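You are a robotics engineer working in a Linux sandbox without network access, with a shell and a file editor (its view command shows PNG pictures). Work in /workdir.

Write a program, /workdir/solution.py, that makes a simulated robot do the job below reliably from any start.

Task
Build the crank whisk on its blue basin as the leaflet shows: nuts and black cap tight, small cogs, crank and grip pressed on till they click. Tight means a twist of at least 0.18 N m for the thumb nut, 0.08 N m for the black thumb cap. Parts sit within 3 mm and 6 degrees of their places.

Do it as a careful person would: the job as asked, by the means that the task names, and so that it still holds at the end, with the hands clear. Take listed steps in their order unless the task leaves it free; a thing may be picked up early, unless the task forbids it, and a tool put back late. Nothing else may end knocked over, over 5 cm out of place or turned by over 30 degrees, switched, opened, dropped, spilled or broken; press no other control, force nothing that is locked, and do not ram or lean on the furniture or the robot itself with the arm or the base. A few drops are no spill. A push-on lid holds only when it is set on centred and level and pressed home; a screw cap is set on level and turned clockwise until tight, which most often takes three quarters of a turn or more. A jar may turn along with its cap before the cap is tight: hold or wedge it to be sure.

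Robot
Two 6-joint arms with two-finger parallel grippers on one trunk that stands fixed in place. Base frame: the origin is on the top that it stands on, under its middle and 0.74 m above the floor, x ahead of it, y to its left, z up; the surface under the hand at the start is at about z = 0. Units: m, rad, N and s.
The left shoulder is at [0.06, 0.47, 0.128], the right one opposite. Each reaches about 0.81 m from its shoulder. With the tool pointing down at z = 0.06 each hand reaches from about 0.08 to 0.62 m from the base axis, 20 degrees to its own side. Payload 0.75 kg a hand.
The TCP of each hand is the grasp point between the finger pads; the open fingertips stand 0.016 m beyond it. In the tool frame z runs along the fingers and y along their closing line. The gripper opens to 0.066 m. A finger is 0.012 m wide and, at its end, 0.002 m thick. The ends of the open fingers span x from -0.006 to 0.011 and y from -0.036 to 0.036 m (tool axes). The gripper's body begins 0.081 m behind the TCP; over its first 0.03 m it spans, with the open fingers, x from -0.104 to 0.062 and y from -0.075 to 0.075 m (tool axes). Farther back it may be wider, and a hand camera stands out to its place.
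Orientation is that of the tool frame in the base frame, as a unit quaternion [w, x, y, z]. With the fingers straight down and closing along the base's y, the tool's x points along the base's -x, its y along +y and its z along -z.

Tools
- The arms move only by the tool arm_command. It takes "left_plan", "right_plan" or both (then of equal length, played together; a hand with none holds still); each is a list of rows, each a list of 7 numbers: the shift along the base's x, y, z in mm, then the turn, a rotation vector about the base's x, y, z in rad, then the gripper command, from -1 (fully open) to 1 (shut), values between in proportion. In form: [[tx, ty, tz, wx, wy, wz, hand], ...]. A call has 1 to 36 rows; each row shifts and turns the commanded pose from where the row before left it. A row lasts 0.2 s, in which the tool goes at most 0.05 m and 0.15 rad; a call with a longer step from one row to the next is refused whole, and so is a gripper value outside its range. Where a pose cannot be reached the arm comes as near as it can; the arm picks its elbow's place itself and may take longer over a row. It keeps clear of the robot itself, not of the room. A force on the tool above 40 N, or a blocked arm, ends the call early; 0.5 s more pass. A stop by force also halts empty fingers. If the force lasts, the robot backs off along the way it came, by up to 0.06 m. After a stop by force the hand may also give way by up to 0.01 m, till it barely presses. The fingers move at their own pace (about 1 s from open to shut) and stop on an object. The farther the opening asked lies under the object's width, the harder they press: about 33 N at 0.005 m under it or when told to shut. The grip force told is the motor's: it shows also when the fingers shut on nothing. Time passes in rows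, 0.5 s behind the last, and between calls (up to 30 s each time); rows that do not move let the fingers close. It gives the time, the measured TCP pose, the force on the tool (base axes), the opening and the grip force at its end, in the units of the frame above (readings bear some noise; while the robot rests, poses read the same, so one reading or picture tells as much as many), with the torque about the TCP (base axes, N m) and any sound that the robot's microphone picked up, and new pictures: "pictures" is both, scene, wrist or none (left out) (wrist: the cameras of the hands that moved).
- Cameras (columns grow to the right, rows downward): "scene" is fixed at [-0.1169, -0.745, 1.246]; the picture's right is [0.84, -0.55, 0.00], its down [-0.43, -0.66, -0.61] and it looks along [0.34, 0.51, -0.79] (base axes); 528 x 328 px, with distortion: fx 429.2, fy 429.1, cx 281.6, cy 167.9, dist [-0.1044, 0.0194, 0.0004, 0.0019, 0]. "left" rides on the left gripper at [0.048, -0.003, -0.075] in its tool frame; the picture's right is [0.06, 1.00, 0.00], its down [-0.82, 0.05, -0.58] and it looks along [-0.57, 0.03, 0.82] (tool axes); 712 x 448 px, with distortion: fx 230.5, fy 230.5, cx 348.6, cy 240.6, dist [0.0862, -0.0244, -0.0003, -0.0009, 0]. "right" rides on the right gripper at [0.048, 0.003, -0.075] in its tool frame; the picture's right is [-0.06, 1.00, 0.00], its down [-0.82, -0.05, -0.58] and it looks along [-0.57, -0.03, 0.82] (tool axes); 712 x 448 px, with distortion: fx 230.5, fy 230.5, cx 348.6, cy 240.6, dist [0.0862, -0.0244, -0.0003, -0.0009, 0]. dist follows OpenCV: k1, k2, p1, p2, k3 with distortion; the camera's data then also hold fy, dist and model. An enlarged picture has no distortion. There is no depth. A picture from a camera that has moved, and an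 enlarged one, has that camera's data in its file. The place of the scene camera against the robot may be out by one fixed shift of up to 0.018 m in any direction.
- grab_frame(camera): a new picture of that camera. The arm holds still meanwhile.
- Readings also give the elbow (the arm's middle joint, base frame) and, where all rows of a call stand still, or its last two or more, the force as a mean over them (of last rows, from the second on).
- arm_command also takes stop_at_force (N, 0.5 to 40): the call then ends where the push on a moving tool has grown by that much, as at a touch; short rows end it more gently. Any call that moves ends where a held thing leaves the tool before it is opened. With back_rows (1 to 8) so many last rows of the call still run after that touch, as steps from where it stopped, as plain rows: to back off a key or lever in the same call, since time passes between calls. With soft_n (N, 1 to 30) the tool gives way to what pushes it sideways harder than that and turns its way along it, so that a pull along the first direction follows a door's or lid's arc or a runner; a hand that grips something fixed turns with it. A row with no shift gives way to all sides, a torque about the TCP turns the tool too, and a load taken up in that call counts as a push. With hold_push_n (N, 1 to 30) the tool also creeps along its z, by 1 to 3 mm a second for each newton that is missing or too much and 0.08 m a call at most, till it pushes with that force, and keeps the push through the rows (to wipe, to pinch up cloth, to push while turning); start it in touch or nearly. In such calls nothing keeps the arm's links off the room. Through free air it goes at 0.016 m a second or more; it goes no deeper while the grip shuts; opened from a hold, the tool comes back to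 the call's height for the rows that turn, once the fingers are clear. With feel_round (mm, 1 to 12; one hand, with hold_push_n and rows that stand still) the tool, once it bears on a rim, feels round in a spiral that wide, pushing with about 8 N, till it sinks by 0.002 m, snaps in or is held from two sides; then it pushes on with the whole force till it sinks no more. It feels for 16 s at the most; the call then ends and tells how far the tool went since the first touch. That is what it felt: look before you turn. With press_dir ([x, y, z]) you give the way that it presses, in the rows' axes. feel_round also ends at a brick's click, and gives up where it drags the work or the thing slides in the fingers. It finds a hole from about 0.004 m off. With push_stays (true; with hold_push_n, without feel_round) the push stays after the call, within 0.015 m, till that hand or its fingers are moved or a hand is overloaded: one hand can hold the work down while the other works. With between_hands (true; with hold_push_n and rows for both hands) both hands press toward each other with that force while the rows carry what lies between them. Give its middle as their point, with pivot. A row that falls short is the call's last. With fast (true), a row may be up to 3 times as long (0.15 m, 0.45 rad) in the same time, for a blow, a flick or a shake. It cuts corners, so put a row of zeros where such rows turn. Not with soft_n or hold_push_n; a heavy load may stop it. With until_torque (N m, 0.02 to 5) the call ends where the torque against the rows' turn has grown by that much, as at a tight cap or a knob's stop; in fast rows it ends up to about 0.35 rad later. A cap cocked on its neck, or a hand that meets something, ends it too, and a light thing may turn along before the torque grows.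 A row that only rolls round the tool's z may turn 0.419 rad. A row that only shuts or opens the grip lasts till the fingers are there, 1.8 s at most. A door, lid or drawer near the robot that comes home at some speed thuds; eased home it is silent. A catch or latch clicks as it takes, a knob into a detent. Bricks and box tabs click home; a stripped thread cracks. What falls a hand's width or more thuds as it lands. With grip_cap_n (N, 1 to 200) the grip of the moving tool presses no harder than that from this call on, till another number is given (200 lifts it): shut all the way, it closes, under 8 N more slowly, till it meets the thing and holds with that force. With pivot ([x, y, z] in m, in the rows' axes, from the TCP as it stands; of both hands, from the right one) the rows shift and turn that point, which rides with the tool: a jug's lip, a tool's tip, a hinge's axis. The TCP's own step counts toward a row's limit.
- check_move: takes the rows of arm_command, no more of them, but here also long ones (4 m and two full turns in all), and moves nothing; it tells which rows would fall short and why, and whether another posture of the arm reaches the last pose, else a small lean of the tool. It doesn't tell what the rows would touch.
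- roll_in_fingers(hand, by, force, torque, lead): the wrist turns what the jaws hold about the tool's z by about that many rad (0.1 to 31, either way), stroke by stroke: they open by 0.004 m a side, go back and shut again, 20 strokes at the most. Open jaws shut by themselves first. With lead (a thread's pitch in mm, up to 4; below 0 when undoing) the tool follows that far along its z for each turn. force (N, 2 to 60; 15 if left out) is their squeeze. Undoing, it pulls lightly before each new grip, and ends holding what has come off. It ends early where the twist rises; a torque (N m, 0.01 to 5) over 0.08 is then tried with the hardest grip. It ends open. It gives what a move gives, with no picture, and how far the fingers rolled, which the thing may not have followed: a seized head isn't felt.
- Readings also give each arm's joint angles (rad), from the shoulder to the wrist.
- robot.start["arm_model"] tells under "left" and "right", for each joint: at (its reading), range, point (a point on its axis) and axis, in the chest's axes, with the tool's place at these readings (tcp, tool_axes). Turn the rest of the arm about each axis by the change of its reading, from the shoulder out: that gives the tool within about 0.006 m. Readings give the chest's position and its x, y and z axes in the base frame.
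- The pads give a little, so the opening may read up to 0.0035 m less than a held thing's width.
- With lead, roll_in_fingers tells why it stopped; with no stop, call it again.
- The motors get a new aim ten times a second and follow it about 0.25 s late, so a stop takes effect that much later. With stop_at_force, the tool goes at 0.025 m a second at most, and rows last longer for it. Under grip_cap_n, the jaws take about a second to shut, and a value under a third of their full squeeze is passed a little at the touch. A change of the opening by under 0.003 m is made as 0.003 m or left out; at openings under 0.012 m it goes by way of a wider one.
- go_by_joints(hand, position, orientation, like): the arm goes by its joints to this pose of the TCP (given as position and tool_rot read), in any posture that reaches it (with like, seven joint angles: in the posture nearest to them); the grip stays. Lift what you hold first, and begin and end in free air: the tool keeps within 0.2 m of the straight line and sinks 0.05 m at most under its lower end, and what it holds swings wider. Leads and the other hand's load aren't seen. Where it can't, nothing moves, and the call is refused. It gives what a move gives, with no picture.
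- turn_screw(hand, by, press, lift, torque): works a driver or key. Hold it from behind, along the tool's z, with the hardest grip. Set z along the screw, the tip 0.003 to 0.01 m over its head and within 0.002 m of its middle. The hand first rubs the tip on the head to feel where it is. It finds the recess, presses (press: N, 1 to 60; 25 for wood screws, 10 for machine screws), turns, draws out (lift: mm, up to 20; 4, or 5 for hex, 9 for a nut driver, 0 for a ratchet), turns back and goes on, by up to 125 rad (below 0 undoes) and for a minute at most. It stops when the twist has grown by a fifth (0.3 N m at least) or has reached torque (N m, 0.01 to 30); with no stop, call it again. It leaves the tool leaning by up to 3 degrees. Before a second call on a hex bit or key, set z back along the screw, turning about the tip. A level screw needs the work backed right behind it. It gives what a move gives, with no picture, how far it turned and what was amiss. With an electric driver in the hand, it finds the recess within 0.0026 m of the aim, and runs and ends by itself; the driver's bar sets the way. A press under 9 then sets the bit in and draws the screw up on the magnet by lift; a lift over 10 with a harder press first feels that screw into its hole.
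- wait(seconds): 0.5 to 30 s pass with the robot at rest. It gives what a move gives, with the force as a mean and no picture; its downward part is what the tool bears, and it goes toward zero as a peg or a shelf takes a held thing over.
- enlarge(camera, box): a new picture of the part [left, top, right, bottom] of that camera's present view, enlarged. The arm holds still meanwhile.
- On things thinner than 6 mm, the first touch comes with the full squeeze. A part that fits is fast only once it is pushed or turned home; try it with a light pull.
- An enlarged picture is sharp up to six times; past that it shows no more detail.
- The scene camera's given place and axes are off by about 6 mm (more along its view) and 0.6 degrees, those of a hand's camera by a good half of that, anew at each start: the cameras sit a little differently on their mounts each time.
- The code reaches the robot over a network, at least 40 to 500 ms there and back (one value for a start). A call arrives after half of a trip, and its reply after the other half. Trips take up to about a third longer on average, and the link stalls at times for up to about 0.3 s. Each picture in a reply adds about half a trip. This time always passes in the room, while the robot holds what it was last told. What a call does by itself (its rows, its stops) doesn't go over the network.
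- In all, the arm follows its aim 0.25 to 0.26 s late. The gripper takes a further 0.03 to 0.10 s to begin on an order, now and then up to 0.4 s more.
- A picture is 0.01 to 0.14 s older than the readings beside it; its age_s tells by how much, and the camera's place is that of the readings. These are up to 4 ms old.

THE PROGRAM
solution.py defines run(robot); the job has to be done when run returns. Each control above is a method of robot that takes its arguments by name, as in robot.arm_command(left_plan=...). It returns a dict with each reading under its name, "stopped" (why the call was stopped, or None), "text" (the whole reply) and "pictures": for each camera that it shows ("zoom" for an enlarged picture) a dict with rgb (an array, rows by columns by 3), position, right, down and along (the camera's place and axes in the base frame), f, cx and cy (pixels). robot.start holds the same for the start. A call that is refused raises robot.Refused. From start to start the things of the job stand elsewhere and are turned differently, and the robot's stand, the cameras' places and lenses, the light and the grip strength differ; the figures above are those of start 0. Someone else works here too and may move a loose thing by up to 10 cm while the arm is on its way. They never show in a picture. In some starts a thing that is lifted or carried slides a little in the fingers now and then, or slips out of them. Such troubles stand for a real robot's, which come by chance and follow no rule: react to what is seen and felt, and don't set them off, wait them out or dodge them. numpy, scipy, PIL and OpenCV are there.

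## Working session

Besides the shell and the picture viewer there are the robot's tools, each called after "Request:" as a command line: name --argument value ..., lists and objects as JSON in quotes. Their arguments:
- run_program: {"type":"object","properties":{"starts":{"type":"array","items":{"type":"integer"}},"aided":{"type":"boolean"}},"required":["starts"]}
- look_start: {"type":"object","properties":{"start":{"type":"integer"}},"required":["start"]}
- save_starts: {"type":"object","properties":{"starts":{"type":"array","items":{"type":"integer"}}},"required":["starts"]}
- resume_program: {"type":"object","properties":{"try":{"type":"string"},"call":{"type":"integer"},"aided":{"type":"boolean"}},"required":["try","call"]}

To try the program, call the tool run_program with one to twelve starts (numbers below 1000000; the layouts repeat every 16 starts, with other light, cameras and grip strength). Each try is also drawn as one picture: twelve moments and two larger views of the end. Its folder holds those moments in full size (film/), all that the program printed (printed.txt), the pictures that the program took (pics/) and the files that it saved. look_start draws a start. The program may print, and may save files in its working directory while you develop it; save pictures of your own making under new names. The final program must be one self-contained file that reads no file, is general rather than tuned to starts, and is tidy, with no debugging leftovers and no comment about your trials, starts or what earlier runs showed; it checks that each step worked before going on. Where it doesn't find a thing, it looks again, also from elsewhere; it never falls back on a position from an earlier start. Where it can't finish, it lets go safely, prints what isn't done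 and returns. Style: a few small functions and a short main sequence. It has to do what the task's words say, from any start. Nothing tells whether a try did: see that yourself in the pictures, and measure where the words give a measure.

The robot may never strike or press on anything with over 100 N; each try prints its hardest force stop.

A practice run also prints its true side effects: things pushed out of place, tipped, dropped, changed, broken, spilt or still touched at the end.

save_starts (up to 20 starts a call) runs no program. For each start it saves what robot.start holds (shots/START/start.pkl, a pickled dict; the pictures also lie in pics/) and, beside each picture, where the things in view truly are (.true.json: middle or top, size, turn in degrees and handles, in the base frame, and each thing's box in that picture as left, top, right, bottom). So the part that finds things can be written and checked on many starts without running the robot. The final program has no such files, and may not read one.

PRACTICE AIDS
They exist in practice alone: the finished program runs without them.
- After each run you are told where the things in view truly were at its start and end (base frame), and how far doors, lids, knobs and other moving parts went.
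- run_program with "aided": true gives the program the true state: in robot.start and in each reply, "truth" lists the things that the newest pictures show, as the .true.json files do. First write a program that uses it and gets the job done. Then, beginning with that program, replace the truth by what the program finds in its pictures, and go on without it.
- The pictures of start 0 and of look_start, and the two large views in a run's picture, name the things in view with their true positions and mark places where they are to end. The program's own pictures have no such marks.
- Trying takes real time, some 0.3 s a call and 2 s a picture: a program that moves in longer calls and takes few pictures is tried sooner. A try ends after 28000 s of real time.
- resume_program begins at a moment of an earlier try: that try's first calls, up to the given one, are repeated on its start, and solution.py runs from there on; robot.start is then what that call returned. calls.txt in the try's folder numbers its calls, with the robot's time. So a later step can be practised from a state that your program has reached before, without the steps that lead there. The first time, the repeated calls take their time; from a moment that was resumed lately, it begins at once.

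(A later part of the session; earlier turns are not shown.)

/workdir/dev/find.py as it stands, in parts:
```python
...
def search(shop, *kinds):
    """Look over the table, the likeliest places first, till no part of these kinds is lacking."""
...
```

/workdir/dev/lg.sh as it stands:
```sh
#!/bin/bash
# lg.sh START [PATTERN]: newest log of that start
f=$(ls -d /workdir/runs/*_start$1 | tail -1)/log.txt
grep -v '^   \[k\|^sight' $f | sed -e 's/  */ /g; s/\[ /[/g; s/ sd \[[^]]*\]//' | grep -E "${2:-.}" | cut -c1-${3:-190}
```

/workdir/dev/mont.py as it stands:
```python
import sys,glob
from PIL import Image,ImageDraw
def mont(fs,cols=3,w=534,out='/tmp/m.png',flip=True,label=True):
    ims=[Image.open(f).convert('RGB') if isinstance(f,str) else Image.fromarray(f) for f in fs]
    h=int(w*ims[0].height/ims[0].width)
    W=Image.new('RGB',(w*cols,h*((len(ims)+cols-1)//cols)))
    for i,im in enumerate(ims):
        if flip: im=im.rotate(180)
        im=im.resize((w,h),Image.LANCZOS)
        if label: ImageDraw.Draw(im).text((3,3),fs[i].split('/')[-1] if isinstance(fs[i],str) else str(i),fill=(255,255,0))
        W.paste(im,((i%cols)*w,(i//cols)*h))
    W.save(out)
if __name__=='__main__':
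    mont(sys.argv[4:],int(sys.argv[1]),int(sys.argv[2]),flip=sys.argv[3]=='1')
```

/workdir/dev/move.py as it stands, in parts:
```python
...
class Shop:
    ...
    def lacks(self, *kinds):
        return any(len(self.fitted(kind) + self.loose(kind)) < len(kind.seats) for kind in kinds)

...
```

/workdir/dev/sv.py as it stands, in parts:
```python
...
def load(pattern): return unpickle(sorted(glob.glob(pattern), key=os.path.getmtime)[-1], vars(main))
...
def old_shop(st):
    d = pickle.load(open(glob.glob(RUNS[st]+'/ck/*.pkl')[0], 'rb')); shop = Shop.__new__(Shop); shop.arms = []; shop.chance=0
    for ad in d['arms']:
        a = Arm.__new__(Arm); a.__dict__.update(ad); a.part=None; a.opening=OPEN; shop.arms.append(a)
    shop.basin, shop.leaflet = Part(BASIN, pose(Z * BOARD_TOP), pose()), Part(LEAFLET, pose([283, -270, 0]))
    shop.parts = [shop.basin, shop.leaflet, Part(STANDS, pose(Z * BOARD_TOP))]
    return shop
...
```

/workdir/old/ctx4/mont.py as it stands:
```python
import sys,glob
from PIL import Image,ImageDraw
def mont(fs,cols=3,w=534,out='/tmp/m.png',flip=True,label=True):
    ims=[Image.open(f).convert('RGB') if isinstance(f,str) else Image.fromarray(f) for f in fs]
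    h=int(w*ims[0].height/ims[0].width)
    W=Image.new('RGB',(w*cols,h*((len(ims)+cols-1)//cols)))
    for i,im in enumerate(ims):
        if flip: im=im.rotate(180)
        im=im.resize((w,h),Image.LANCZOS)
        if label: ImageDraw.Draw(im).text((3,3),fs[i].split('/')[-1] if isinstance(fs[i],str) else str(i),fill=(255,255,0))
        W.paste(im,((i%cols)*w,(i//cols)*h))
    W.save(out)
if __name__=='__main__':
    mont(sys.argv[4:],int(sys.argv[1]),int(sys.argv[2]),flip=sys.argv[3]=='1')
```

```bash
cd /workdir; for s in 32 33 34 35 36 37 38 39; do echo "$s: $(dev/lg.sh $s '^leaflet') scans $(dev/lg.sh $s '^SCAN' | wc -l) spots $(dev/lg.sh $s ' spot' | wc -l) $(dev/lg.sh $s 'FAILED|GAVE')"; done; cat > /tmp/t6.py <<'EOF'
from sv import *
import re
for st in sys.argv[1:]:
    d=sorted(glob.glob(f'/workdir/runs/*_start{st}'))[-1]
    shop=load(d+'/ck/*.pkl'); print(st,'lacks',[k.name for k in STEPS if shop.lacks(k)])
    for l in open(d+'/log.txt'):
        if l.startswith('  spot'):
            m=re.search(r"\('([a-z ]+)', ([\d.]+), ([\d.]+).*err \[([^\]]*)\] tilt ([\d.]+)/([\d.]+)",l)
            if not m or float(m[3])<1.15 or norm(np.array(m[4].split(),float))>6 or abs(float(m[5])-float(m[6]))>5: print('   ',re.sub(r' +',' ',l.strip())[:170])
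EOF
dev/py /tmp/t6.py 32 33 34 35 36 37 38 39 | cut -c1-150
```

```text
32: leaflet 0.799 [290.19 -227.87 -0.91] scans 20 spots 49 
33: leaflet 0.705 [288.86 -309.83 -2.17] scans 19 spots 48 
34: leaflet 0.842 [291.88 -308.98 0.53] scans 20 spots 49 
35: leaflet 0.817 [282.79 -270.93 -0.29] scans 21 spots 44 
36: leaflet 0.7 [287.14 -348.69 0.29] scans 22 spots 59 
37: leaflet 0.844 [283.03 -270.6 -1.06] scans 20 spots 44 
38: leaflet 0.812 [281.2 -270.11 -0.57] scans 18 spots 44 
39: leaflet 0.755 [288.8 -245.1 -0.89] scans 19 spots 45 
32 lacks ['bridge']
    spot [-10. 198. 20.] [64. 45.] ('crank', 0.2, 0.99, 3.3, 0.0, array([ 2., 191., 28.]), '| err [124.16 492.9 0.98] tilt 0.2/0 yaw 152.0')
    spot [-10. 401. 20.] [64. 43.] ('crank', 0.2, 1.0, 3.2, 0.0, array([ 2., 408., 27.]), '| err [123.89 710.15 -0.4 ] tilt 0.2/0 yaw 152.0')
    spot [ 18. 302. 20.] [ 34. 105.] ('crank', 0.54, 1.04, 8.6, 76.0, array([ 34., 287., 26.]), '| err [156.04 588.53 -1.45] tilt 75.5/0 yaw 152.0')
    spot [ -7. 334. 20.] [15. 16.] ('crank', 0.12, 0.79, 8.2, 88.0, array([ 0., 339., 51.]), '| err [122.18 640.68 24.27] tilt 88.0/0 yaw 152.0')
    spot [ -8. 265. 20.] [15. 16.] ('crank', 0.15, 0.82, 8.2, 90.0, array([ -8., 256., 52.]), '| err [114.12 558.3 25.1 ] tilt 89.7/0 yaw 152.0')
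    spot [ -0. 199. 20.] [65. 39.] ('crank', 0.48, 1.09, 3.1, 92.0, array([-10., 203., 24.]), '| err [112.4 504.76 -3. ] tilt 92.1/0 yaw 152.0')
    spot [ 15. 307. 20.] [ 37. 104.] ('crank', 0.32, 0.8, 6.5, 162.0, array([ 14., 281., 23.]), '| err [136.03 582.57 -4.22] tilt 162.2/0 yaw 152.0')
    spot [ -5. 341. 20.] [15. 16.] ('crank', 0.22, 0.53, 8.5, 110.0, array([ -8., 348., 47.]), '| err [114.07 650.44 20.16] tilt 110.0/0 yaw 152.0')
    spot [ -6. 270. 20.] [15. 16.] ('crank', 0.54, 0.88, 7.8, 107.0, array([ -1., 270., 48.]), '| err [120.81 572.16 20.93] tilt 106.8/0 yaw 152.0')
    spot [ -1. 400. 20.] [68. 38.] ('crank', 0.45, 1.11, 3.5, 85.0, array([ -1., 398., 27.]), '| err [121.28 699.61 -0.01] tilt 85.1/0 yaw 152.0')
    spot [ 20. 294. 20.] [ 29. 103.] ('crank', 0.3, 0.76, 6.0, 151.0, array([ 18., 316., 19.]), '| err [139.68 617.91 -7.66] tilt 150.8/0 yaw 152.0')
    spot [ -3. 259. 20.] [16. 17.] ('thumb cap', 0.18, 0.79, 8.7, 5.0, array([ 6., 258., 20.]), '| err [114.73 22.04 -0.55] tilt 4.9/0 yaw -98.0')
    spot [ -4. 331. 20.] [16. 16.] ('thumb cap', 0.19, 0.66, 7.7, 87.0, array([-12., 343., 26.]), '| err [ 97.39 106.6 4.51] tilt 87.3/0 yaw -98.0')
    spot [119. 455. 20.] [75. 14.] ('crank', 0.51, 1.56, 3.7, 92.0, array([124., 445., 24.]), '| err [245.81 747.26 -2.75] tilt 92.3/0 yaw 152.0')
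    spot [ -5. 404. 20.] [72. 38.] ('crank', 0.38, 1.12, 3.3, 85.0, array([-32., 402., 52.]), '| err [ 89.63 703.7 25.28] tilt 85.4/0 yaw 152.0')
    spot [ -33. -411. 20.] [33. 45.] ('grip', 0.7, 1.05, 1.1, 82.0, array([ -37., -412., 22.]), '| err [-1.31 0.28 -3.28] tilt 82.4/85 yaw 77.0')
    spot [ -6. 405. 20.] [64. 46.] ('crank', 0.31, 0.91, 4.7, 154.0, array([ 0., 408., 26.]), '| err [122.19 710.12 -0.87] tilt 154.3/0 yaw 152.0')
    spot [ -1. 198. 20.] [65. 42.] ('crank', 0.2, 0.81, 2.8, 95.0, array([-12., 202., 23.]), '| err [110.28 503.81 -3.62] tilt 94.6/0 yaw 152.0')
    spot [ 14. 311. 20.] [ 37. 106.] ('crank', 0.19, 0.76, 6.6, 146.0, array([ 7., 279., 17.]), '| err [128.82 581.3 -10.45] tilt 146.0/0 yaw 152.0')
    spot [ -6. 339. 20.] [15. 16.] ('crank', 0.55, 0.81, 8.2, 105.0, array([ -0., 330., 48.]), '| err [121.83 631.99 20.82] tilt 105.5/0 yaw 152.0')
    spot [ -7. 269. 20.] [15. 16.] ('crank', 0.62, 0.92, 7.8, 105.0, array([ -0., 256., 48.]), '| err [121.56 558.08 21.05] tilt 105.3/0 yaw 152.0')
    spot [ -6. 406. 20.] [65. 45.] ('crank', 0.3, 0.88, 5.1, 155.0, array([ -0., 407., 26.]), '| err [121.89 709.38 -0.81] tilt 154.9/0 yaw 152.0')
    spot [ -2. 197. 20.] [66. 42.] ('crank', 0.33, 0.98, 2.7, 97.0, array([ -1., 201., 27.]), '| err [120.93 503.23 -0.05] tilt 97.4/0 yaw 152.0')
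    spot [ 18. 304. 20.] [ 37. 105.] ('crank', 0.32, 0.88, 5.8, 157.0, array([ 16., 279., 19.]), '| err [138.36 581.4 -8.4 ] tilt 156.8/0 yaw 152.0')
    spot [ -5. 338. 20.] [16. 16.] ('crank', 0.55, 0.75, 7.6, 110.0, array([ -1., 328., 48.]), '| err [120.8 630. 21.15] tilt 109.6/0 yaw 152.0')
    spot [ -5. 267. 20.] [16. 17.] ('thumb cap', 0.09, 0.61, 7.3, 83.0, array([ -7., 275., 26.]), '| err [102.03 38.89 5.02] tilt 83.2/0 yaw -98.0')
    spot [ -5. 198. 20.] [65. 43.] ('crank', 0.2, 1.0, 3.1, 0.0, array([ 3., 192., 28.]), '| err [125.19 494.07 1.22] tilt 0.4/0 yaw 152.0')
    spot [ -7. 402. 20.] [65. 44.] ('crank', 0.19, 0.83, 3.2, 91.0, array([ -3., 398., 25.]), '| err [118.51 700.3 -1.59] tilt 91.1/0 yaw 152.0')
    spot [ 19. 304. 20.] [ 34. 104.] ('crank', 0.29, 0.85, 7.7, 159.0, array([ 16., 288., 20.]), '| err [137.6 590.36 -7.08] tilt 159.1/0 yaw 152.0')
    spot [ -6. 336. 20.] [16. 16.] ('crank', 0.22, 0.73, 7.6, 105.0, array([ -3., 337., 48.]), '| err [118.85 638.73 21.19] tilt 104.7/0 yaw 152.0')
    spot [ -6. 265. 20.] [16. 16.] ('crank', 0.18, 0.7, 7.5, 105.0, array([ -3., 263., 48.]), '| err [118.98 564.58 21.41] tilt 104.8/0 yaw 152.0')
    spot [ -5. 406. 20.] [66. 46.] ('crank', 0.19, 0.81, 4.9, 92.0, array([ -3., 399., 25.]), '| err [118.52 701.11 -1.81] tilt 91.8/0 yaw 152.0')
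    spot [ -4. 198. 20.] [66. 42.] ('crank', 0.22, 0.88, 2.7, 97.0, array([ -2., 203., 26.]), '| err [120.47 504.64 -0.89] tilt 97.4/0 yaw 152.0')
    spot [ 20. 303. 20.] [ 37. 105.] ('crank', 0.38, 0.91, 6.2, 158.0, array([ 13., 280., 25.]), '| err [134.75 582.21 -2.11] tilt 158.4/0 yaw 152.0')
    spot [ -4. 339. 20.] [16. 17.] ('crank', 0.11, 0.75, 7.3, 87.0, array([-14., 348., 52.]), '| err [107.92 649.8 24.58] tilt 87.4/0 yaw 152.0')
    spot [ -4. 268. 20.] [16. 16.] ('crank', 0.14, 0.47, 7.2, 85.0, array([ 3., 254., 52.]), '| err [125.41 556.08 25.05] tilt 84.8/0 yaw 152.0')
33 lacks ['bridge']
    spot [ 8. 293. 20.] [ 40. 105.] ('guard', 0.29, 0.76, 7.0, 75.0, array([ 21., 288., 41.]), '| err [ -0.81 513.21 14.47] tilt 75.2/0 yaw -90.0')
    spot [ -8. 401. 20.] [64. 40.] ('crank', 0.31, 0.96, 3.3, 94.0, array([-14., 398., 23.]), '| err [ 49.52 747.26 -4.44] tilt 93.7/0 yaw -164.0')
    spot [ -5. 196. 20.] [64. 47.] ('crank', 0.2, 0.91, 5.0, 0.0, array([ -1., 190., 28.]), '| err [ 63.35 538.5 0.85] tilt 0.1/0 yaw -164.0')
    spot [ -9. 332. 20.] [15. 16.] ('crank', 0.59, 0.98, 8.3, 86.0, array([ -8., 346., 52.]), '| err [ 56.37 695.33 24.93] tilt 86.5/0 yaw -164.0')
    spot [ -5. 200. 20.] [65. 39.] ('crank', 0.45, 1.08, 3.0, 93.0, array([-11., 203., 23.]), '| err [ 52.76 551.78 -3.77] tilt 92.6/0 yaw -164.0')
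    spot [ 17. 306. 20.] [ 30. 105.] ('crank', 0.55, 0.99, 6.3, 73.0, array([ 35., 286., 28.]), '| err [ 99.49 634.67 1.05] tilt 72.8/0 yaw -164.0')
    spot [ -6. 340. 20.] [16. 16.] ('crank', 0.23, 0.57, 8.5, 109.0, array([ -7., 348., 47.]), '| err [ 56.89 697.07 20.3 ] tilt 109.4/0 yaw -164.0')
    spot [ -6. 271. 20.] [15. 16.] ('crank', 0.56, 0.86, 7.6, 85.0, array([-30., 251., 52.]), '| err [ 34.21 600.14 24.94] tilt 85.0/0 yaw -164.0')
    spot [-14. 402. 20.] [67. 38.] ('crank', 0.33, 1.06, 3.7, 89.0, array([ -4., 398., 26.]), '| err [ 59.68 746.88 -1.14] tilt 89.2/0 yaw -164.0')
    spot [ 16. 285. 20.] [ 34. 102.] ('crank', 0.32, 0.84, 6.1, 153.0, array([ 11., 320., 25.]), '| err [ 75.11 668.75 -2.48] tilt 153.0/0 yaw -164.0'
    spot [ -7. 260. 20.] [16. 17.] ('thumb cap', 0.21, 0.65, 8.9, 5.0, array([ 10., 255., 20.]), '| err [ 104.6 -168.4 -0.96] tilt 5.1/0 yaw -78.0')
    spot [ -8. 330. 20.] [15. 16.] ('thumb cap', 0.2, 0.68, 7.8, 87.0, array([-15., 342., 25.]), '| err [ 80.21 -80.56 3.71] tilt 87.5/0 yaw -78.0')
    spot [-47. 302. 20.] [ 14. 103.] ('crank', 0.34, 1.16, 5.8, 80.0, array([-33., 318., 27.]), '| err [ 30.97 667.48 0.26] tilt 80.4/0 yaw -164.0')
    spot [-15. 403. 20.] [73. 39.] ('crank', 0.41, 1.01, 3.2, 84.0, array([-25., 399., 27.]), '| err [ 38.98 748.35 -0.24] tilt 84.0/0 yaw -164.0')
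    spot [-105. 425. 20.] [36. 36.] ('thumb cap', 0.65, 1.67, 2.8, 0.0, array([-102., 424., 16.]), '| err [-7.44 0.93 -4.8 ] tilt 0.4/0 yaw -78.0')
    spot [-13. 264. 20.] [17. 17.] ('thumb cap', 0.17, 0.62, 7.1, 2.0, array([ 1., 273., 20.]), '| err [ 96.14 -149.66 -0.7 ] tilt 1.7/0 yaw -78.0')
    spot [-12. 333. 20.] [16. 17.] ('thumb cap', 0.2, 0.61, 6.7, 2.0, array([ -1., 346., 21.]), '| err [ 93.81 -76.96 -0.06] tilt 2.3/0 yaw -78.0')
    spot [ 256. -537. 20.] [182. 41.] ('guard', 0.57, 1.63, 7.8, 84.0, array([ 269., -542., 32.]), '| err [ 157.3 -317.06 5.11] tilt 84.3/0 yaw -90.0'
    spot [-10. 405. 20.] [64. 47.] ('crank', 0.19, 0.94, 4.5, 0.0, array([ 2., 412., 27.]), '| err [ 66.16 761.18 0.42] tilt 0.3/0 yaw -164.0')
    spot [-10. 201. 20.] [65. 41.] ('crank', 0.21, 0.85, 2.8, 96.0, array([ -3., 203., 24.]), '| err [ 60.87 551.58 -2.72] tilt 96.1/0 yaw -164.0')
    spot [ 16. 304. 20.] [ 32. 105.] ('crank', 0.24, 0.86, 6.8, 125.0, array([ 8., 280., 27.]), '| err [ 72.48 629.28 -0.26] tilt 125.5/0 yaw -164.0')
    spot [ -7. 340. 20.] [15. 16.] ('crank', 0.55, 0.88, 8.0, 107.0, array([ -1., 331., 48.]), '| err [ 62.53 679.91 21.04] tilt 106.9/0 yaw -164.0')
    spot [ -7. 269. 20.] [15. 16.] ('crank', 0.17, 0.72, 7.7, 103.0, array([ -4., 267., 48.]), '| err [ 59.92 616.29 21.44] tilt 103.3/0 yaw -164.0')
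    spot [ -6. 403. 20.] [66. 46.] ('crank', 0.29, 0.87, 4.7, 156.0, array([ -1., 408., 26.]), '| err [ 63.36 757.47 -1.22] tilt 155.6/0 yaw -164.0')
    spot [ -3. 200. 20.] [66. 42.] ('crank', 0.27, 0.94, 2.7, 98.0, array([ -1., 202., 25.]), '| err [ 63.07 550.9 -1.54] tilt 98.1/0 yaw -164.0')
    spot [ 19. 299. 20.] [ 37. 105.] ('crank', 0.33, 0.89, 6.0, 155.0, array([ 16., 280., 18.]), '| err [ 80.41 629.14 -8.73] tilt 155.1/0 yaw -164.0'
    spot [ -5. 339. 20.] [16. 16.] ('crank', 0.13, 0.7, 7.3, 90.0, array([-13., 346., 52.]), '| err [ 50.82 694.86 24.51] tilt 89.8/0 yaw -164.0')
    spot [ -5. 268. 20.] [16. 16.] ('crank', 0.13, 0.8, 7.1, 85.0, array([ 1., 270., 52.]), '| err [ 65.22 619.41 25.33] tilt 84.7/0 yaw -164.0')
    spot [ -6. 402. 20.] [66. 43.] ('crank', 0.34, 0.98, 2.9, 96.0, array([ -3., 400., 27.]), '| err [ 61.33 748.5 -0.39] tilt 96.1/0 yaw -164.0')
    spot [ 0. 194. 20.] [66. 43.] ('crank', 0.29, 0.88, 4.4, 152.0, array([ 0., 192., 22.]), '| err [ 64.29 540.56 -5.06] tilt 152.2/0 yaw -164.0')
    spot [ 13. 301. 20.] [ 37. 104.] ('crank', 0.25, 0.98, 7.3, 0.0, array([ 16., 319., 25.]), '| err [ 79.81 668.17 -1.56] tilt 0.5/0 yaw -164.0')
    spot [ -6. 334. 20.] [16. 16.] ('crank', 0.22, 0.63, 7.7, 89.0, array([ -8., 345., 51.]), '| err [ 56.27 694.44 24.41] tilt 89.0/0 yaw -164.0')
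    spot [ -7. 264. 20.] [16. 16.] ('crank', 0.13, 0.6, 7.5, 87.0, array([ -1., 281., 51.]), '| err [ 63.01 629.77 23.57] tilt 86.9/0 yaw -164.0')
    spot [ -5. 264. 20.] [21. 34.] ('thumb cap', 0.24, 0.63, 2.4, 90.0, array([ -6., 274., 25.]), '| err [ 89.23 -149.06 4.2 ] tilt 90.1/0 yaw -78.0')
    spot [ -9. 330. 20.] [14. 16.] ('crank', 0.32, 0.76, 9.9, 79.0, array([-13., 349., 51.]), '| err [ 51.05 698.13 24.43] tilt 79.1/0 yaw -164.0')
34 lacks ['bridge']
    spot [ -6. 404. 20.] [65. 43.] ('crank', 0.19, 0.94, 3.2, 1.0, array([ 3., 407., 28.]), '| err [185.73 568.82 9.27] tilt 0.7/27 yaw 88.0')
    spot [ -3. 196. 20.] [66. 46.] ('crank', 0.15, 0.86, 4.5, 1.0, array([ -3., 190., 27.]), '| err [179.58 352.38 7.57] tilt 0.6/27 yaw 88.0')
    spot [ 16. 304. 20.] [ 37. 105.] ('crank', 0.32, 0.75, 8.0, 159.0, array([ 13., 325., 22.]), '| err [196.08 486.98 3.04] tilt 158.6/27 yaw 88.0')
    spot [ -5. 334. 20.] [16. 16.] ('crank', 0.25, 0.66, 8.5, 90.0, array([-16., 344., 52.]), '| err [167.36 506.26 32.72] tilt 90.0/27 yaw 88.0')
    spot [ -6. 264. 20.] [15. 16.] ('crank', 0.17, 0.59, 8.2, 107.0, array([ -6., 264., 48.]), '| err [176.82 426.14 29.17] tilt 107.0/27 yaw 88.0')
    spot [ -6. 199. 20.] [65. 42.] ('crank', 0.15, 0.86, 2.6, 0.0, array([ -4., 194., 28.]), '| err [178.59 355.69 9.22] tilt 0.2/27 yaw 88.0')
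    spot [ 17. 312. 20.] [ 37. 105.] ('crank', 0.15, 0.78, 6.2, 0.0, array([ 15., 284., 27.]), '| err [197.9 445.53 8.19] tilt 0.5/27 yaw 88.0')
    spot [ -7. 339. 20.] [15. 16.] ('crank', 0.56, 0.88, 8.3, 106.0, array([ 1., 337., 47.]), '| err [183.69 498.88 28.3 ] tilt 105.6/27 yaw 88.0')
    spot [ -7. 268. 20.] [16. 16.] ('crank', 0.58, 0.89, 8.0, 105.0, array([ 1., 275., 48.]), '| err [183.6 437.3 28.6] tilt 105.5/27 yaw 88.0')
    spot [-11. 401. 20.] [68. 38.] ('crank', 0.5, 1.18, 3.7, 87.0, array([ -1., 397., 26.]), '| err [182.19 559.41 7.44] tilt 87.2/27 yaw 88.0')
    spot [ 22. 298. 20.] [ 28. 103.] ('crank', 0.33, 0.83, 6.1, 153.0, array([ 14., 320., 23.]), '| err [197.44 481.68 4.25] tilt 152.9/27 yaw 88.0')
    spot [ -4. 261. 20.] [16. 16.] ('thumb cap', 0.15, 0.39, 8.7, 8.0, array([ 11., 269., 22.]), '| err [-54.29 -69.9 0.52] tilt 8.1/0 yaw -67.0')
    spot [ -3. 331. 20.] [16. 16.] ('thumb cap', 0.11, 0.57, 7.9, 84.0, array([-16., 344., 26.]), '| err [-80.97 4.86 4.82] tilt 84.0/0 yaw -67.0')
    spot [-33. 311. 20.] [ 20. 101.] ('crank', 0.37, 1.02, 6.1, 77.0, array([-19., 315., 28.]), '| err [163.9 477.41 9.25] tilt 77.1/27 yaw 88.0')
    spot [-35. 387. 20.] [17. 18.] ('thumb cap', 0.18, 0.79, 5.2, 91.0, array([-25., 381., 25.]), '| err [-89.77 42.47 4.34] tilt 90.9/0 yaw -67.0')
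    spot [ 3. 331. 20.] [18. 17.] ('thumb cap', 0.19, 0.71, 6.8, 6.0, array([ 14., 342., 20.]), '| err [-51.48 3.11 -1.08] tilt 6.0/0 yaw -67.0')
    spot [ -8. 404. 20.] [64. 44.] ('crank', 0.32, 0.88, 4.1, 162.0, array([ 0., 409., 24.]), '| err [183.01 570.57 4.56] tilt 161.5/27 yaw 88.0')
    spot [ -5. 196. 20.] [65. 42.] ('crank', 0.16, 0.87, 3.0, 0.0, array([ 2., 192., 26.]), '| err [185.21 354.32 7.33] tilt 0.3/27 yaw 88.0')
    spot [ 18. 305. 20.] [ 34. 105.] ('crank', 0.55, 1.02, 7.9, 75.0, array([ 36., 293., 26.]), '| err [218.55 454.8 7.22] tilt 74.8/27 yaw 88.0')
    spot [ -6. 337. 20.] [15. 16.] ('crank', 0.12, 0.8, 8.3, 85.0, array([ -1., 343., 52.]), '| err [182.31 505.41 32.75] tilt 85.4/27 yaw 88.0')
    spot [ -7. 266. 20.] [15. 16.] ('crank', 0.58, 0.89, 8.1, 105.0, array([ -1., 258., 48.]), '| err [181.51 420.28 28.82] tilt 105.1/27 yaw 88.0')
    spot [ -6. 402. 20.] [66. 45.] ('crank', 0.19, 0.72, 4.1, 95.0, array([ 0., 398., 27.]), '| err [183.5 560.2 8.41] tilt 94.9/27 yaw 88.0')
    spot [ -8. 201. 20.] [66. 42.] ('crank', 0.15, 0.76, 2.9, 94.0, array([ -9., 202., 25.]), '| err [173.5 364.43 5.76] tilt 94.1/27 yaw 88.0')
    spot [ 16. 304. 20.] [ 37. 105.] ('crank', 0.32, 0.86, 6.5, 157.0, array([ 15., 286., 23.]), '| err [198.19 447.63 3.99] tilt 157.4/27 yaw 88.0')
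    spot [ -6. 338. 20.] [16. 16.] ('crank', 0.22, 0.67, 7.7, 108.0, array([ -4., 336., 48.]), '| err [178.98 497.93 29.16] tilt 108.5/27 yaw 88.0')
    spot [ -5. 266. 20.] [16. 16.] ('thumb cap', 0.12, 0.68, 7.4, 7.0, array([ 6., 268., 20.]), '| err [-59.47 -71.17 -0.93] tilt 6.6/0 yaw -67.0')
    spot [ -2. 402. 20.] [66. 43.] ('crank', 0.19, 0.93, 3.0, 0.0, array([ 4., 407., 29.]), '| err [187.25 569.4 9.87] tilt 0.4/27 yaw 88.0')
    spot [ -2. 193. 20.] [66. 45.] ('crank', 0.19, 0.93, 4.0, 1.0, array([ 4., 190., 28.]), '| err [186.98 352.45 8.96] tilt 0.9/27 yaw 88.0')
< truncated lines 111-190 >
...9.0, array([ 8., 315., 25.]), '| err [119.94 260.25 4.28] tilt 88.6/0 yaw -47.0')
    spot [240. -97. 20.] [180. 93.] ('guard', 0.52, 1.22, 11.3, 98.0, array([270., -91., 25.]), '| err [189.33 176.8 -2.25] tilt 97.6/0 yaw 100.0')
    spot [ 191. -115. 20.] [33. 47.] ('crank', 0.38, 0.71, 3.9, 105.0, array([ 179., -127., 36.]), '| err [203.06 191.64 8.8 ] tilt 105.3/0 yaw 115.0'
    spot [ 334. -103. 20.] [71. 34.] ('crank', 0.25, 1.11, 2.1, 1.0, array([340., -96., 15.]), '| err [363.63 223.16 -12.14] tilt 0.6/0 yaw 115.0')
    spot [ 189. -115. 20.] [40. 52.] ('crank', 0.49, 1.02, 5.5, 105.0, array([224., -94., 9.]), '| err [248.32 225.44 -17.59] tilt 104.7/0 yaw 115.0')
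    spot [ 193. -114. 20.] [34. 49.] ('crank', 0.27, 0.72, 3.1, 92.0, array([ 191., -136., 39.]), '| err [214.9 183.38 12.26] tilt 91.6/0 yaw 115.0')
    spot [312. -47. 20.] [96. 40.] ('crank', 0.63, 1.83, 4.1, 102.0, array([311., -69., 36.]), '| err [335.38 249.79 9.04] tilt 102.4/0 yaw 115.0')
    spot [335. -82. 20.] [56. 30.] ('crank', 0.43, 1.23, 4.6, 92.0, array([ 327., -100., 39.]), '| err [351.06 218.85 11.85] tilt 92.0/0 yaw 115.0')
37 lacks ['bridge']
    spot [ -3. 196. 20.] [65. 44.] ('crank', 0.22, 1.01, 3.3, 0.0, array([ 2., 191., 28.]), '| err [155.34 437.5 1.44] tilt 0.4/0 yaw 118.0')
    spot [-10. 402. 20.] [64. 43.] ('crank', 0.2, 0.96, 3.2, 0.0, array([ 1., 408., 29.]), '| err [154.4 653.57 1.54] tilt 0.2/0 yaw 118.0')
    spot [ 18. 297. 20.] [ 28. 105.] ('crank', 0.55, 1.14, 8.0, 74.0, array([ 34., 289., 27.]), '| err [187.12 535.32 -0.14] tilt 74.5/0 yaw 118.0')
    spot [ -8. 335. 20.] [15. 17.] ('thumb cap', 0.17, 0.58, 8.0, 1.0, array([ -0., 349., 21.]), '| err [-188.3 71.97 7.7 ] tilt 1.0/85 yaw 98.0')
    spot [ -7. 265. 20.] [15. 15.] ('crank', 0.56, 0.9, 8.0, 106.0, array([ -4., 266., 48.]), '| err [149.3 511.61 21.33] tilt 105.5/0 yaw 118.0')
    spot [ -7. 201. 20.] [65. 40.] ('crank', 0.34, 0.95, 3.0, 93.0, array([ -3., 203., 25.]), '| err [150.43 448.6 -2.01] tilt 92.9/0 yaw 118.0')
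    spot [ -5. 340. 20.] [16. 16.] ('crank', 0.38, 0.55, 8.3, 112.0, array([ -7., 349., 47.]), '| err [145.74 594.54 20.46] tilt 111.9/0 yaw 118.0')
    spot [ -6. 270. 20.] [15. 16.] ('crank', 0.57, 0.72, 7.7, 86.0, array([-31., 251., 52.]), '| err [122.19 497. 25.01] tilt 85.6/0 yaw 118.0')
    spot [ 8. 319. 20.] [18. 19.] ('crank', 0.49, 0.92, 6.2, 107.0, array([ 9., 320., 48.]), '| err [162.21 565.98 20.79] tilt 107.2/0 yaw 118.0')
    spot [ -2. 401. 20.] [68. 38.] ('crank', 0.49, 1.14, 3.3, 84.0, array([ -0., 398., 27.]), '| err [152.93 644.09 0.11] tilt 84.2/0 yaw 118.0')
    spot [ 23. 295. 20.] [ 34. 103.] ('crank', 0.22, 0.71, 5.7, 92.0, array([ 13., 318., 27.]), '| err [165.66 564.06 -0.13] tilt 92.0/0 yaw 118.0')
    spot [ -2. 260. 20.] [16. 16.] ('thumb cap', 0.25, 0.55, 8.8, 3.0, array([ 12., 269., 23.]), '| err [-176.21 -8.44 9.73] tilt 2.9/85 yaw 98.0')
    spot [ -3. 330. 20.] [16. 16.] ('thumb cap', 0.15, 0.62, 7.7, 86.0, array([-12., 342., 25.]), '| err [-199.7 65.24 12.1 ] tilt 86.1/85 yaw 98.0')
    spot [117. 455. 20.] [81. 15.] ('crank', 0.57, 1.5, 2.8, 92.0, array([ 92., 445., 51.]), '| err [245. 691.1 23.51] tilt 92.1/0 yaw 118.0')
    spot [ -3. 406. 20.] [75. 38.] ('crank', 0.49, 1.11, 3.2, 83.0, array([-15., 398., 29.]), '| err [138.22 644.46 2.11] tilt 82.7/0 yaw 118.0')
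    spot [ 0. 331. 20.] [18. 17.] ('thumb cap', 0.2, 0.55, 6.3, 2.0, array([ 12., 344., 22.]), '| err [-176.08 67.31 8.99] tilt 2.4/85 yaw 98.0')
    spot [ 0. 197. 20.] [65. 41.] ('crank', 0.15, 0.86, 2.9, 1.0, array([ -3., 195., 26.]), '| err [150.33 440.68 -0.53] tilt 0.8/0 yaw 118.0')
    spot [ -4. 406. 20.] [64. 46.] ('crank', 0.29, 0.85, 4.3, 155.0, array([ 0., 409., 27.]), '| err [153.23 655.07 -0.42] tilt 155.0/0 yaw 118.0')
    spot [ 18. 317. 20.] [ 37. 105.] ('crank', 0.33, 0.71, 6.5, 163.0, array([ 13., 275., 26.]), '| err [165.73 521.23 -1.4 ] tilt 162.6/0 yaw 118.0')
    spot [ -6. 268. 20.] [15. 17.] ('crank', 0.25, 0.47, 7.8, 105.0, array([ -3., 278., 48.]), '| err [150.4 523.58 20.99] tilt 104.7/0 yaw 118.0')
    spot [ -5. 338. 20.] [15. 16.] ('crank', 0.55, 0.75, 8.0, 106.0, array([ -2., 333., 48.]), '| err [151.3 578.68 21.04] tilt 106.3/0 yaw 118.0')
    spot [ -9. 202. 20.] [65. 41.] ('crank', 0.18, 0.8, 2.8, 149.0, array([ 0., 202., 25.]), '| err [153.36 448.17 -2.22] tilt 148.7/0 yaw 118.0')
    spot [ -5. 406. 20.] [65. 45.] ('crank', 0.29, 0.86, 4.8, 155.0, array([ 1., 408., 26.]), '| err [153.84 653.95 -0.82] tilt 155.4/0 yaw 118.0')
    spot [ 19. 298. 20.] [ 37. 105.] ('crank', 0.17, 0.79, 6.4, 0.0, array([ 17., 283., 27.]), '| err [170.1 529.04 -0.26] tilt 0.4/0 yaw 118.0')
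    spot [ -6. 340. 20.] [15. 16.] ('crank', 0.55, 0.66, 7.6, 109.0, array([ 0., 328., 48.]), '| err [153.23 574.28 21.01] tilt 109.1/0 yaw 118.0')
    spot [ -5. 268. 20.] [15. 16.] ('thumb cap', 0.1, 0.65, 7.3, 4.0, array([ 4., 271., 20.]), '| err [-184.03 -6. 7.33] tilt 3.6/85 yaw 98.0')
    spot [ -2. 197. 20.] [66. 43.] ('crank', 0.19, 0.97, 3.1, 0.0, array([ 4., 191., 28.]), '| err [157.06 437.41 0.61] tilt 0.2/0 yaw 118.0')
    spot [ -9. 403. 20.] [65. 44.] ('crank', 0.15, 0.73, 3.2, 94.0, array([ -3., 398., 25.]), '| err [150.14 644.26 -2.1 ] tilt 94.1/0 yaw 118.0')
    spot [ 16. 305. 20.] [ 37. 104.] ('crank', 0.31, 0.79, 7.7, 159.0, array([ 16., 287., 22.]), '| err [168.63 533.33 -4.67] tilt 159.3/0 yaw 118.0')
    spot [ -4. 336. 20.] [16. 16.] ('crank', 0.22, 0.63, 7.5, 106.0, array([ -3., 337., 48.]), '| err [150.19 583.04 21.14] tilt 105.6/0 yaw 118.0')
    spot [ -6. 266. 20.] [16. 16.] ('crank', 0.21, 0.63, 7.5, 106.0, array([ -3., 262., 48.]), '| err [150.2 507.97 21.43] tilt 105.5/0 yaw 118.0')
38 lacks ['bridge']
    spot [ -7. 405. 20.] [64. 42.] ('crank', 0.22, 0.75, 3.1, 93.0, array([ -4., 399., 25.]), '| err [140.58 617.31 -2.23] tilt 93.3/0 yaw 135.0')
    spot [ -8. 196. 20.] [65. 45.] ('crank', 0.35, 0.88, 4.7, 154.0, array([ -1., 193., 24.]), '| err [144.35 411.34 -2.54] tilt 153.7/0 yaw 135.0')
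    spot [ 16. 305. 20.] [ 29. 105.] ('crank', 0.56, 0.94, 7.5, 74.0, array([ 34., 290., 29.]), '| err [179.38 508.19 1.61] tilt 73.8/0 yaw 135.0')
    spot [ -6. 334. 20.] [15. 16.] ('crank', 0.24, 0.66, 8.6, 89.0, array([-14., 346., 51.]), '| err [130.63 563.51 24.28] tilt 88.5/0 yaw 135.0')
    spot [ -6. 264. 20.] [15. 16.] ('crank', 0.14, 0.68, 8.3, 90.0, array([ -7., 251., 51.]), '| err [138.14 469.42 24.07] tilt 90.4/0 yaw 135.0')
    spot [ -3. 199. 20.] [65. 42.] ('crank', 0.17, 0.8, 2.8, 1.0, array([-11., 192., 24.]), '| err [133.77 410.14 -2.6 ] tilt 0.6/0 yaw 135.0')
    spot [ -8. 337. 20.] [15. 16.] ('crank', 0.16, 0.82, 8.6, 82.0, array([ -8., 346., 52.]), '| err [136.87 563.99 25.03] tilt 82.4/0 yaw 135.0')
    spot [ -8. 267. 20.] [15. 16.] ('crank', 0.61, 0.91, 7.8, 102.0, array([ -1., 258., 49.]), '| err [144.19 475.88 21.57] tilt 101.9/0 yaw 135.0')
    spot [ 0. 308. 20.] [17. 20.] ('crank', 0.57, 1.03, 6.0, 102.0, array([ -1., 310., 49.]), '| err [143.99 528.25 21.82] tilt 102.0/0 yaw 135.0')
    spot [ -9. 400. 20.] [67. 38.] ('crank', 0.47, 1.08, 3.7, 85.0, array([ -2., 398., 28.]), '| err [143.44 615.67 0.83] tilt 84.9/0 yaw 135.0')
    spot [ 20. 300. 20.] [ 27. 102.] ('crank', 0.21, 0.76, 5.7, 0.0, array([ 19., 314., 24.]), '| err [164.02 531.66 -2.76] tilt 0.1/0 yaw 135.0')
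    spot [ -4. 259. 20.] [16. 16.] ('thumb cap', 0.26, 0.55, 9.0, 2.0, array([ 13., 266., 21.]), '| err [ 148.76 -163.48 0.18] tilt 1.6/0 yaw -58.0')
    spot [ -5. 331. 20.] [15. 16.] ('thumb cap', 0.17, 0.66, 8.1, 86.0, array([-11., 342., 24.]), '| err [124.74 -87.42 3.21] tilt 86.4/0 yaw -58.0')
    spot [112. 455. 20.] [85. 15.] ('crank', 0.58, 1.23, 2.4, 92.0, array([ 94., 444., 51.]), '| err [238.99 661.87 23.53] tilt 92.4/0 yaw 135.0')
    spot [ -4. 402. 20.] [77. 37.] ('crank', 0.54, 1.19, 2.9, 82.0, array([-38., 400., 53.]), '| err [107.4 618.39 25.73] tilt 82.0/0 yaw 135.0')
    spot [ 70. 447. 20.] [151. 47.] ('guard', 0.41, 0.89, 1.8, 0.0, array([ 82., 434., 25.]), '| err [-30.21 659.45 -2.11] tilt 0.1/0 yaw -90.0')
    spot [-407. 418. 20.] [33. 20.] ('thumb cap', 0.27, 0.83, 3.2, 88.0, array([-405., 417., 14.]), '| err [-269.49 -11.59 -7.14] tilt 87.9/0 yaw -58.
    spot [ 27. -458. 20.] [19. 26.] ('thumb cap', 0.22, 0.99, 3.4, 1.0, array([ 32., -464., 20.]), '| err [ 167.68 -892.64 -1.14] tilt 1.5/0 yaw -58.0
    spot [ -7. 200. 20.] [65. 43.] ('crank', 0.24, 0.76, 3.1, 142.0, array([ 0., 203., 26.]), '| err [145.12 420.75 -1.14] tilt 142.3/0 yaw 135.0')
    spot [ -7. 403. 20.] [63. 44.] ('crank', 0.21, 0.77, 4.2, 93.0, array([ -5., 398., 26.]), '| err [140.42 616.35 -1.03] tilt 92.6/0 yaw 135.0')
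    spot [ -8. 337. 20.] [15. 16.] ('crank', 0.6, 0.93, 8.5, 87.0, array([-25., 337., 51.]), '| err [120.12 554.73 24.04] tilt 87.5/0 yaw 135.0')
    spot [ -8. 267. 20.] [15. 16.] ('crank', 0.59, 0.96, 8.1, 101.0, array([ -0., 263., 49.]), '| err [144.67 481.11 22.09] tilt 101.4/0 yaw 135.0')
    spot [ 1. 300. 20.] [15. 14.] ('crank', 0.62, 1.11, 8.0, 101.0, array([ -0., 299., 49.]), '| err [144.7 516.8 21.65] tilt 101.3/0 yaw 135.0')
    spot [ -9. 400. 20.] [64. 43.] ('crank', 0.22, 0.78, 3.9, 87.0, array([ -4., 398., 25.]), '| err [141.17 615.9 -1.76] tilt 86.6/0 yaw 135.0')
    spot [ -7. 196. 20.] [65. 44.] ('crank', 0.23, 0.77, 2.9, 93.0, array([ 1., 201., 25.]), '| err [146.47 419.41 -1.72] tilt 92.7/0 yaw 135.0')
    spot [ -6. 337. 20.] [16. 16.] ('crank', 0.23, 0.68, 7.7, 103.0, array([ -3., 336., 49.]), '| err [141.98 554.39 21.75] tilt 102.6/0 yaw 135.0')
    spot [ -6. 265. 20.] [16. 16.] ('crank', 0.22, 0.71, 7.4, 103.0, array([ -3., 262., 49.]), '| err [142.08 479.9 22.03] tilt 102.5/0 yaw 135.0')
    spot [-12. 402. 20.] [65. 42.] ('crank', 0.22, 0.77, 3.7, 87.0, array([ -4., 397., 26.]), '| err [140.97 615.43 -0.62] tilt 87.1/0 yaw 135.0')
    spot [-11. 196. 20.] [66. 43.] ('crank', 0.21, 0.76, 3.0, 92.0, array([ 2., 201., 24.]), '| err [146.5 419.06 -2.91] tilt 91.5/0 yaw 135.0')
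    spot [ -7. 336. 20.] [15. 16.] ('crank', 0.23, 0.7, 7.5, 104.0, array([ -3., 337., 49.]), '| err [141.89 554.67 21.56] tilt 103.7/0 yaw 135.0')
    spot [ -6. 265. 20.] [15. 16.] ('crank', 0.15, 0.7, 7.3, 90.0, array([ 6., 260., 51.]), '| err [151.2 477.76 23.99] tilt 90.0/0 yaw 135.0')
39 lacks ['bridge']
    spot [ -7. 401. 20.] [63. 41.] ('crank', 0.32, 0.94, 3.3, 93.0, array([-13., 398., 23.]), '| err [ 28.13 669.29 -3.76] tilt 93.3/0 yaw -65.0')
    spot [ -1. 195. 20.] [64. 45.] ('crank', 0.34, 0.95, 5.0, 150.0, array([ -0., 195., 25.]), '| err [ 40.56 466.03 -1.7 ] tilt 150.2/0 yaw -65.0')
    spot [ -6. 270. 20.] [24. 36.] ('crank', 0.12, 0.64, 2.2, 86.0, array([ -6., 271., 52.]), '| err [ 34.96 542.26 24.64] tilt 86.5/0 yaw -65.0')
    spot [ 61. 378. 20.] [34. 28.] ('thumb cap', 0.63, 1.56, 0.9, 0.0, array([ 57., 380., 15.]), '| err [-1.15 2.32 -5.57] tilt 0.4/0 yaw -110.0')
    spot [ -8. 334. 20.] [15. 16.] ('crank', 0.58, 0.95, 8.1, 86.0, array([ -5., 348., 52.]), '| err [ 35.65 619.21 24.95] tilt 85.7/0 yaw -65.0')
    spot [ -6. 196. 20.] [64. 42.] ('crank', 0.2, 0.85, 2.8, 87.0, array([ -4., 203., 25.]), '| err [ 37.05 473.51 -1.76] tilt 87.0/0 yaw -65.0')
    spot [ -9. 338. 20.] [15. 16.] ('crank', 0.13, 0.75, 8.6, 89.0, array([ -6., 347., 52.]), '| err [ 34.54 617.95 25.16] tilt 89.0/0 yaw -65.0')
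    spot [ -8. 267. 20.] [15. 16.] ('crank', 0.61, 0.93, 7.9, 102.0, array([ -0., 258., 48.]), '| err [ 40.93 528.6 21.28] tilt 101.8/0 yaw -65.0')
    spot [ 1. 309. 20.] [14. 15.] ('crank', 0.57, 1.03, 8.5, 102.0, array([ -0., 309., 49.]), '| err [ 40.83 579.91 21.66] tilt 101.9/0 yaw -65.0')
    spot [ 5. 288. 20.] [ 41. 100.] ('guard', 0.25, 0.87, 9.2, 87.0, array([ 1., 343., 37.]), '| err [-79.62 596.98 10. ] tilt 86.5/0 yaw -4.0')
    spot [ -6. 402. 20.] [67. 36.] ('crank', 0.34, 1.1, 3.6, 85.0, array([ -1., 397., 28.]), '| err [ 40.33 668.29 0.76] tilt 84.6/0 yaw -65.0')
    spot [ -4. 329. 20.] [16. 17.] ('thumb cap', 0.1, 0.59, 7.8, 83.0, array([-14., 344., 26.]), '| err [-72.25 -33.66 4.68] tilt 83.0/0 yaw -110.0')
    spot [143. 457. 20.] [30. 14.] ('thumb cap', 0.3, 1.26, 3.0, 86.0, array([138., 454., 26.]), '| err [79.76 76.09 5.07] tilt 86.0/0 yaw -110.0')
    spot [ 125. -400. 20.] [32. 31.] ('housing', 0.22, 0.61, 38.4, 0.0, array([ 109., -389., 28.]), '| err [-0.51 0.54 2.24] tilt 0.1/0 yaw -90.0')
    spot [ 41. -452. 20.] [58. 13.] ('thumb nut', 0.36, 0.95, 2.3, 87.0, array([ 32., -451., 26.]), '| err [-141.8 -751.35 14.28] tilt 86.8/56 yaw 104
    spot [ -8. 404. 20.] [63. 43.] ('crank', 0.21, 0.84, 4.3, 88.0, array([ -4., 398., 26.]), '| err [ 37.35 668.78 -1.18] tilt 88.3/0 yaw -65.0')
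    spot [ -9. 196. 20.] [64. 43.] ('crank', 0.21, 0.87, 2.8, 94.0, array([ -3., 202., 25.]), '| err [ 37.63 472.85 -2.18] tilt 93.6/0 yaw -65.0')
    spot [ -8. 336. 20.] [15. 16.] ('crank', 0.59, 0.89, 8.2, 102.0, array([ 1., 328., 49.]), '| err [ 41.79 599.27 21.76] tilt 101.7/0 yaw -65.0')
    spot [ -8. 266. 20.] [15. 16.] ('crank', 0.57, 0.92, 7.9, 102.0, array([ 1., 262., 49.]), '| err [ 41.76 533.39 21.7 ] tilt 101.6/0 yaw -65.0')
    spot [ 1. 299. 20.] [13. 14.] ('crank', 0.6, 1.07, 8.9, 102.0, array([ 1., 299., 48.]), '| err [ 41.84 569.68 21.38] tilt 101.5/0 yaw -65.0')
    spot [ -7. 195. 20.] [64. 43.] ('crank', 0.22, 0.83, 2.9, 151.0, array([ 1., 202., 26.]), '| err [ 42.26 473.07 -1.1 ] tilt 151.5/0 yaw -65.0')
    spot [ -8. 405. 20.] [63. 43.] ('crank', 0.32, 0.87, 4.1, 162.0, array([ 1., 407., 26.]), '| err [ 42.06 677.78 -1.14] tilt 162.5/0 yaw -65.0')
    spot [ -7. 335. 20.] [15. 16.] ('crank', 0.6, 0.89, 8.0, 86.0, array([-24., 342., 52.]), '| err [ 17.32 612.54 24.77] tilt 86.0/0 yaw -65.0')
    spot [ -8. 265. 20.] [15. 16.] ('crank', 0.57, 0.92, 7.6, 103.0, array([ 2., 263., 48.]), '| err [ 42.75 533.81 20.81] tilt 103.2/0 yaw -65.0')
    spot [ -6. 401. 20.] [64. 36.] ('crank', 0.4, 1.12, 4.8, 85.0, array([-11., 396., 25.]), '| err [ 29.68 667.48 -1.82] tilt 84.9/0 yaw -65.0')
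    spot [ 5. 293. 20.] [ 40. 100.] ('guard', 0.27, 0.96, 7.7, 1.0, array([ -1., 284., 21.]), '| err [-81.77 537.82 -5.71] tilt 1.1/0 yaw -4.0')
    spot [ -6. 328. 20.] [15. 16.] ('thumb cap', 0.08, 0.47, 9.6, 81.0, array([-11., 346., 27.]), '| err [-68.85 -32.14 5.68] tilt 81.1/0 yaw -110.0')
    spot [ -7. 198. 20.] [65. 43.] ('crank', 0.14, 0.83, 3.1, 0.0, array([ 2., 191., 27.]), '| err [ 43.25 462.06 -0.47] tilt 0.2/0 yaw -65.0')
    spot [ 20. 310. 20.] [ 27. 104.] ('crank', 0.56, 1.03, 6.6, 73.0, array([ 35., 297., 27.]), '| err [ 76.09 567.8 0.45] tilt 73.3/0 yaw -65.0')
    spot [ -7. 335. 20.] [15. 16.] ('crank', 0.22, 0.74, 7.5, 103.0, array([ -5., 338., 49.]), '| err [ 36.35 608.74 21.77] tilt 103.3/0 yaw -65.0')
    spot [ -6. 265. 20.] [15. 16.] ('crank', 0.15, 0.73, 7.2, 91.0, array([ 4., 263., 51.]), '| err [ 44.92 533.76 23.66] tilt 91.4/0 yaw -65.0')
```

```bash
cd /workdir; cat > dev/kk.py <<'EOF'
# kk.py OUTCOLS W  start:regex[:nth] ... -> montage of the kept pictures that follow those log lines
import sys,glob,re
from mont import mont
fs=[]
for a in sys.argv[3:]:
    st,pat,*n=a.split('::'); d=sorted(glob.glob(f'/workdir/runs/*_start{st}'))[-1]
    L=[re.sub(r' +',' ',l).replace('[ ','[') for l in open(d+'/log.txt')]
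    hits=[int(re.search(r'\d+',L[i+1])[0]) for i,l in enumerate(L[:-1]) if re.search(pat,l) and L[i+1].startswith(' [k')]
    sel=eval('hits[%s]'%n[0]) if n else hits[:1]
    for h in (sel if isinstance(sel,list) else [sel]): fs+=glob.glob(f'{d}/k/{h:04d}_*')
mont(fs,int(sys.argv[1]),int(sys.argv[2])); print(len(fs))
EOF
dev/py dev/kk.py 3 500 '32::spot \[119' '32::grip., 0.7' '33::spot \[256' '36::spot \[240' '36::^leaflet' '39::spot \[143' '32::^SCAN' '32::^SCAN::2' '36::SCAN \[220'
```

```text
9
```

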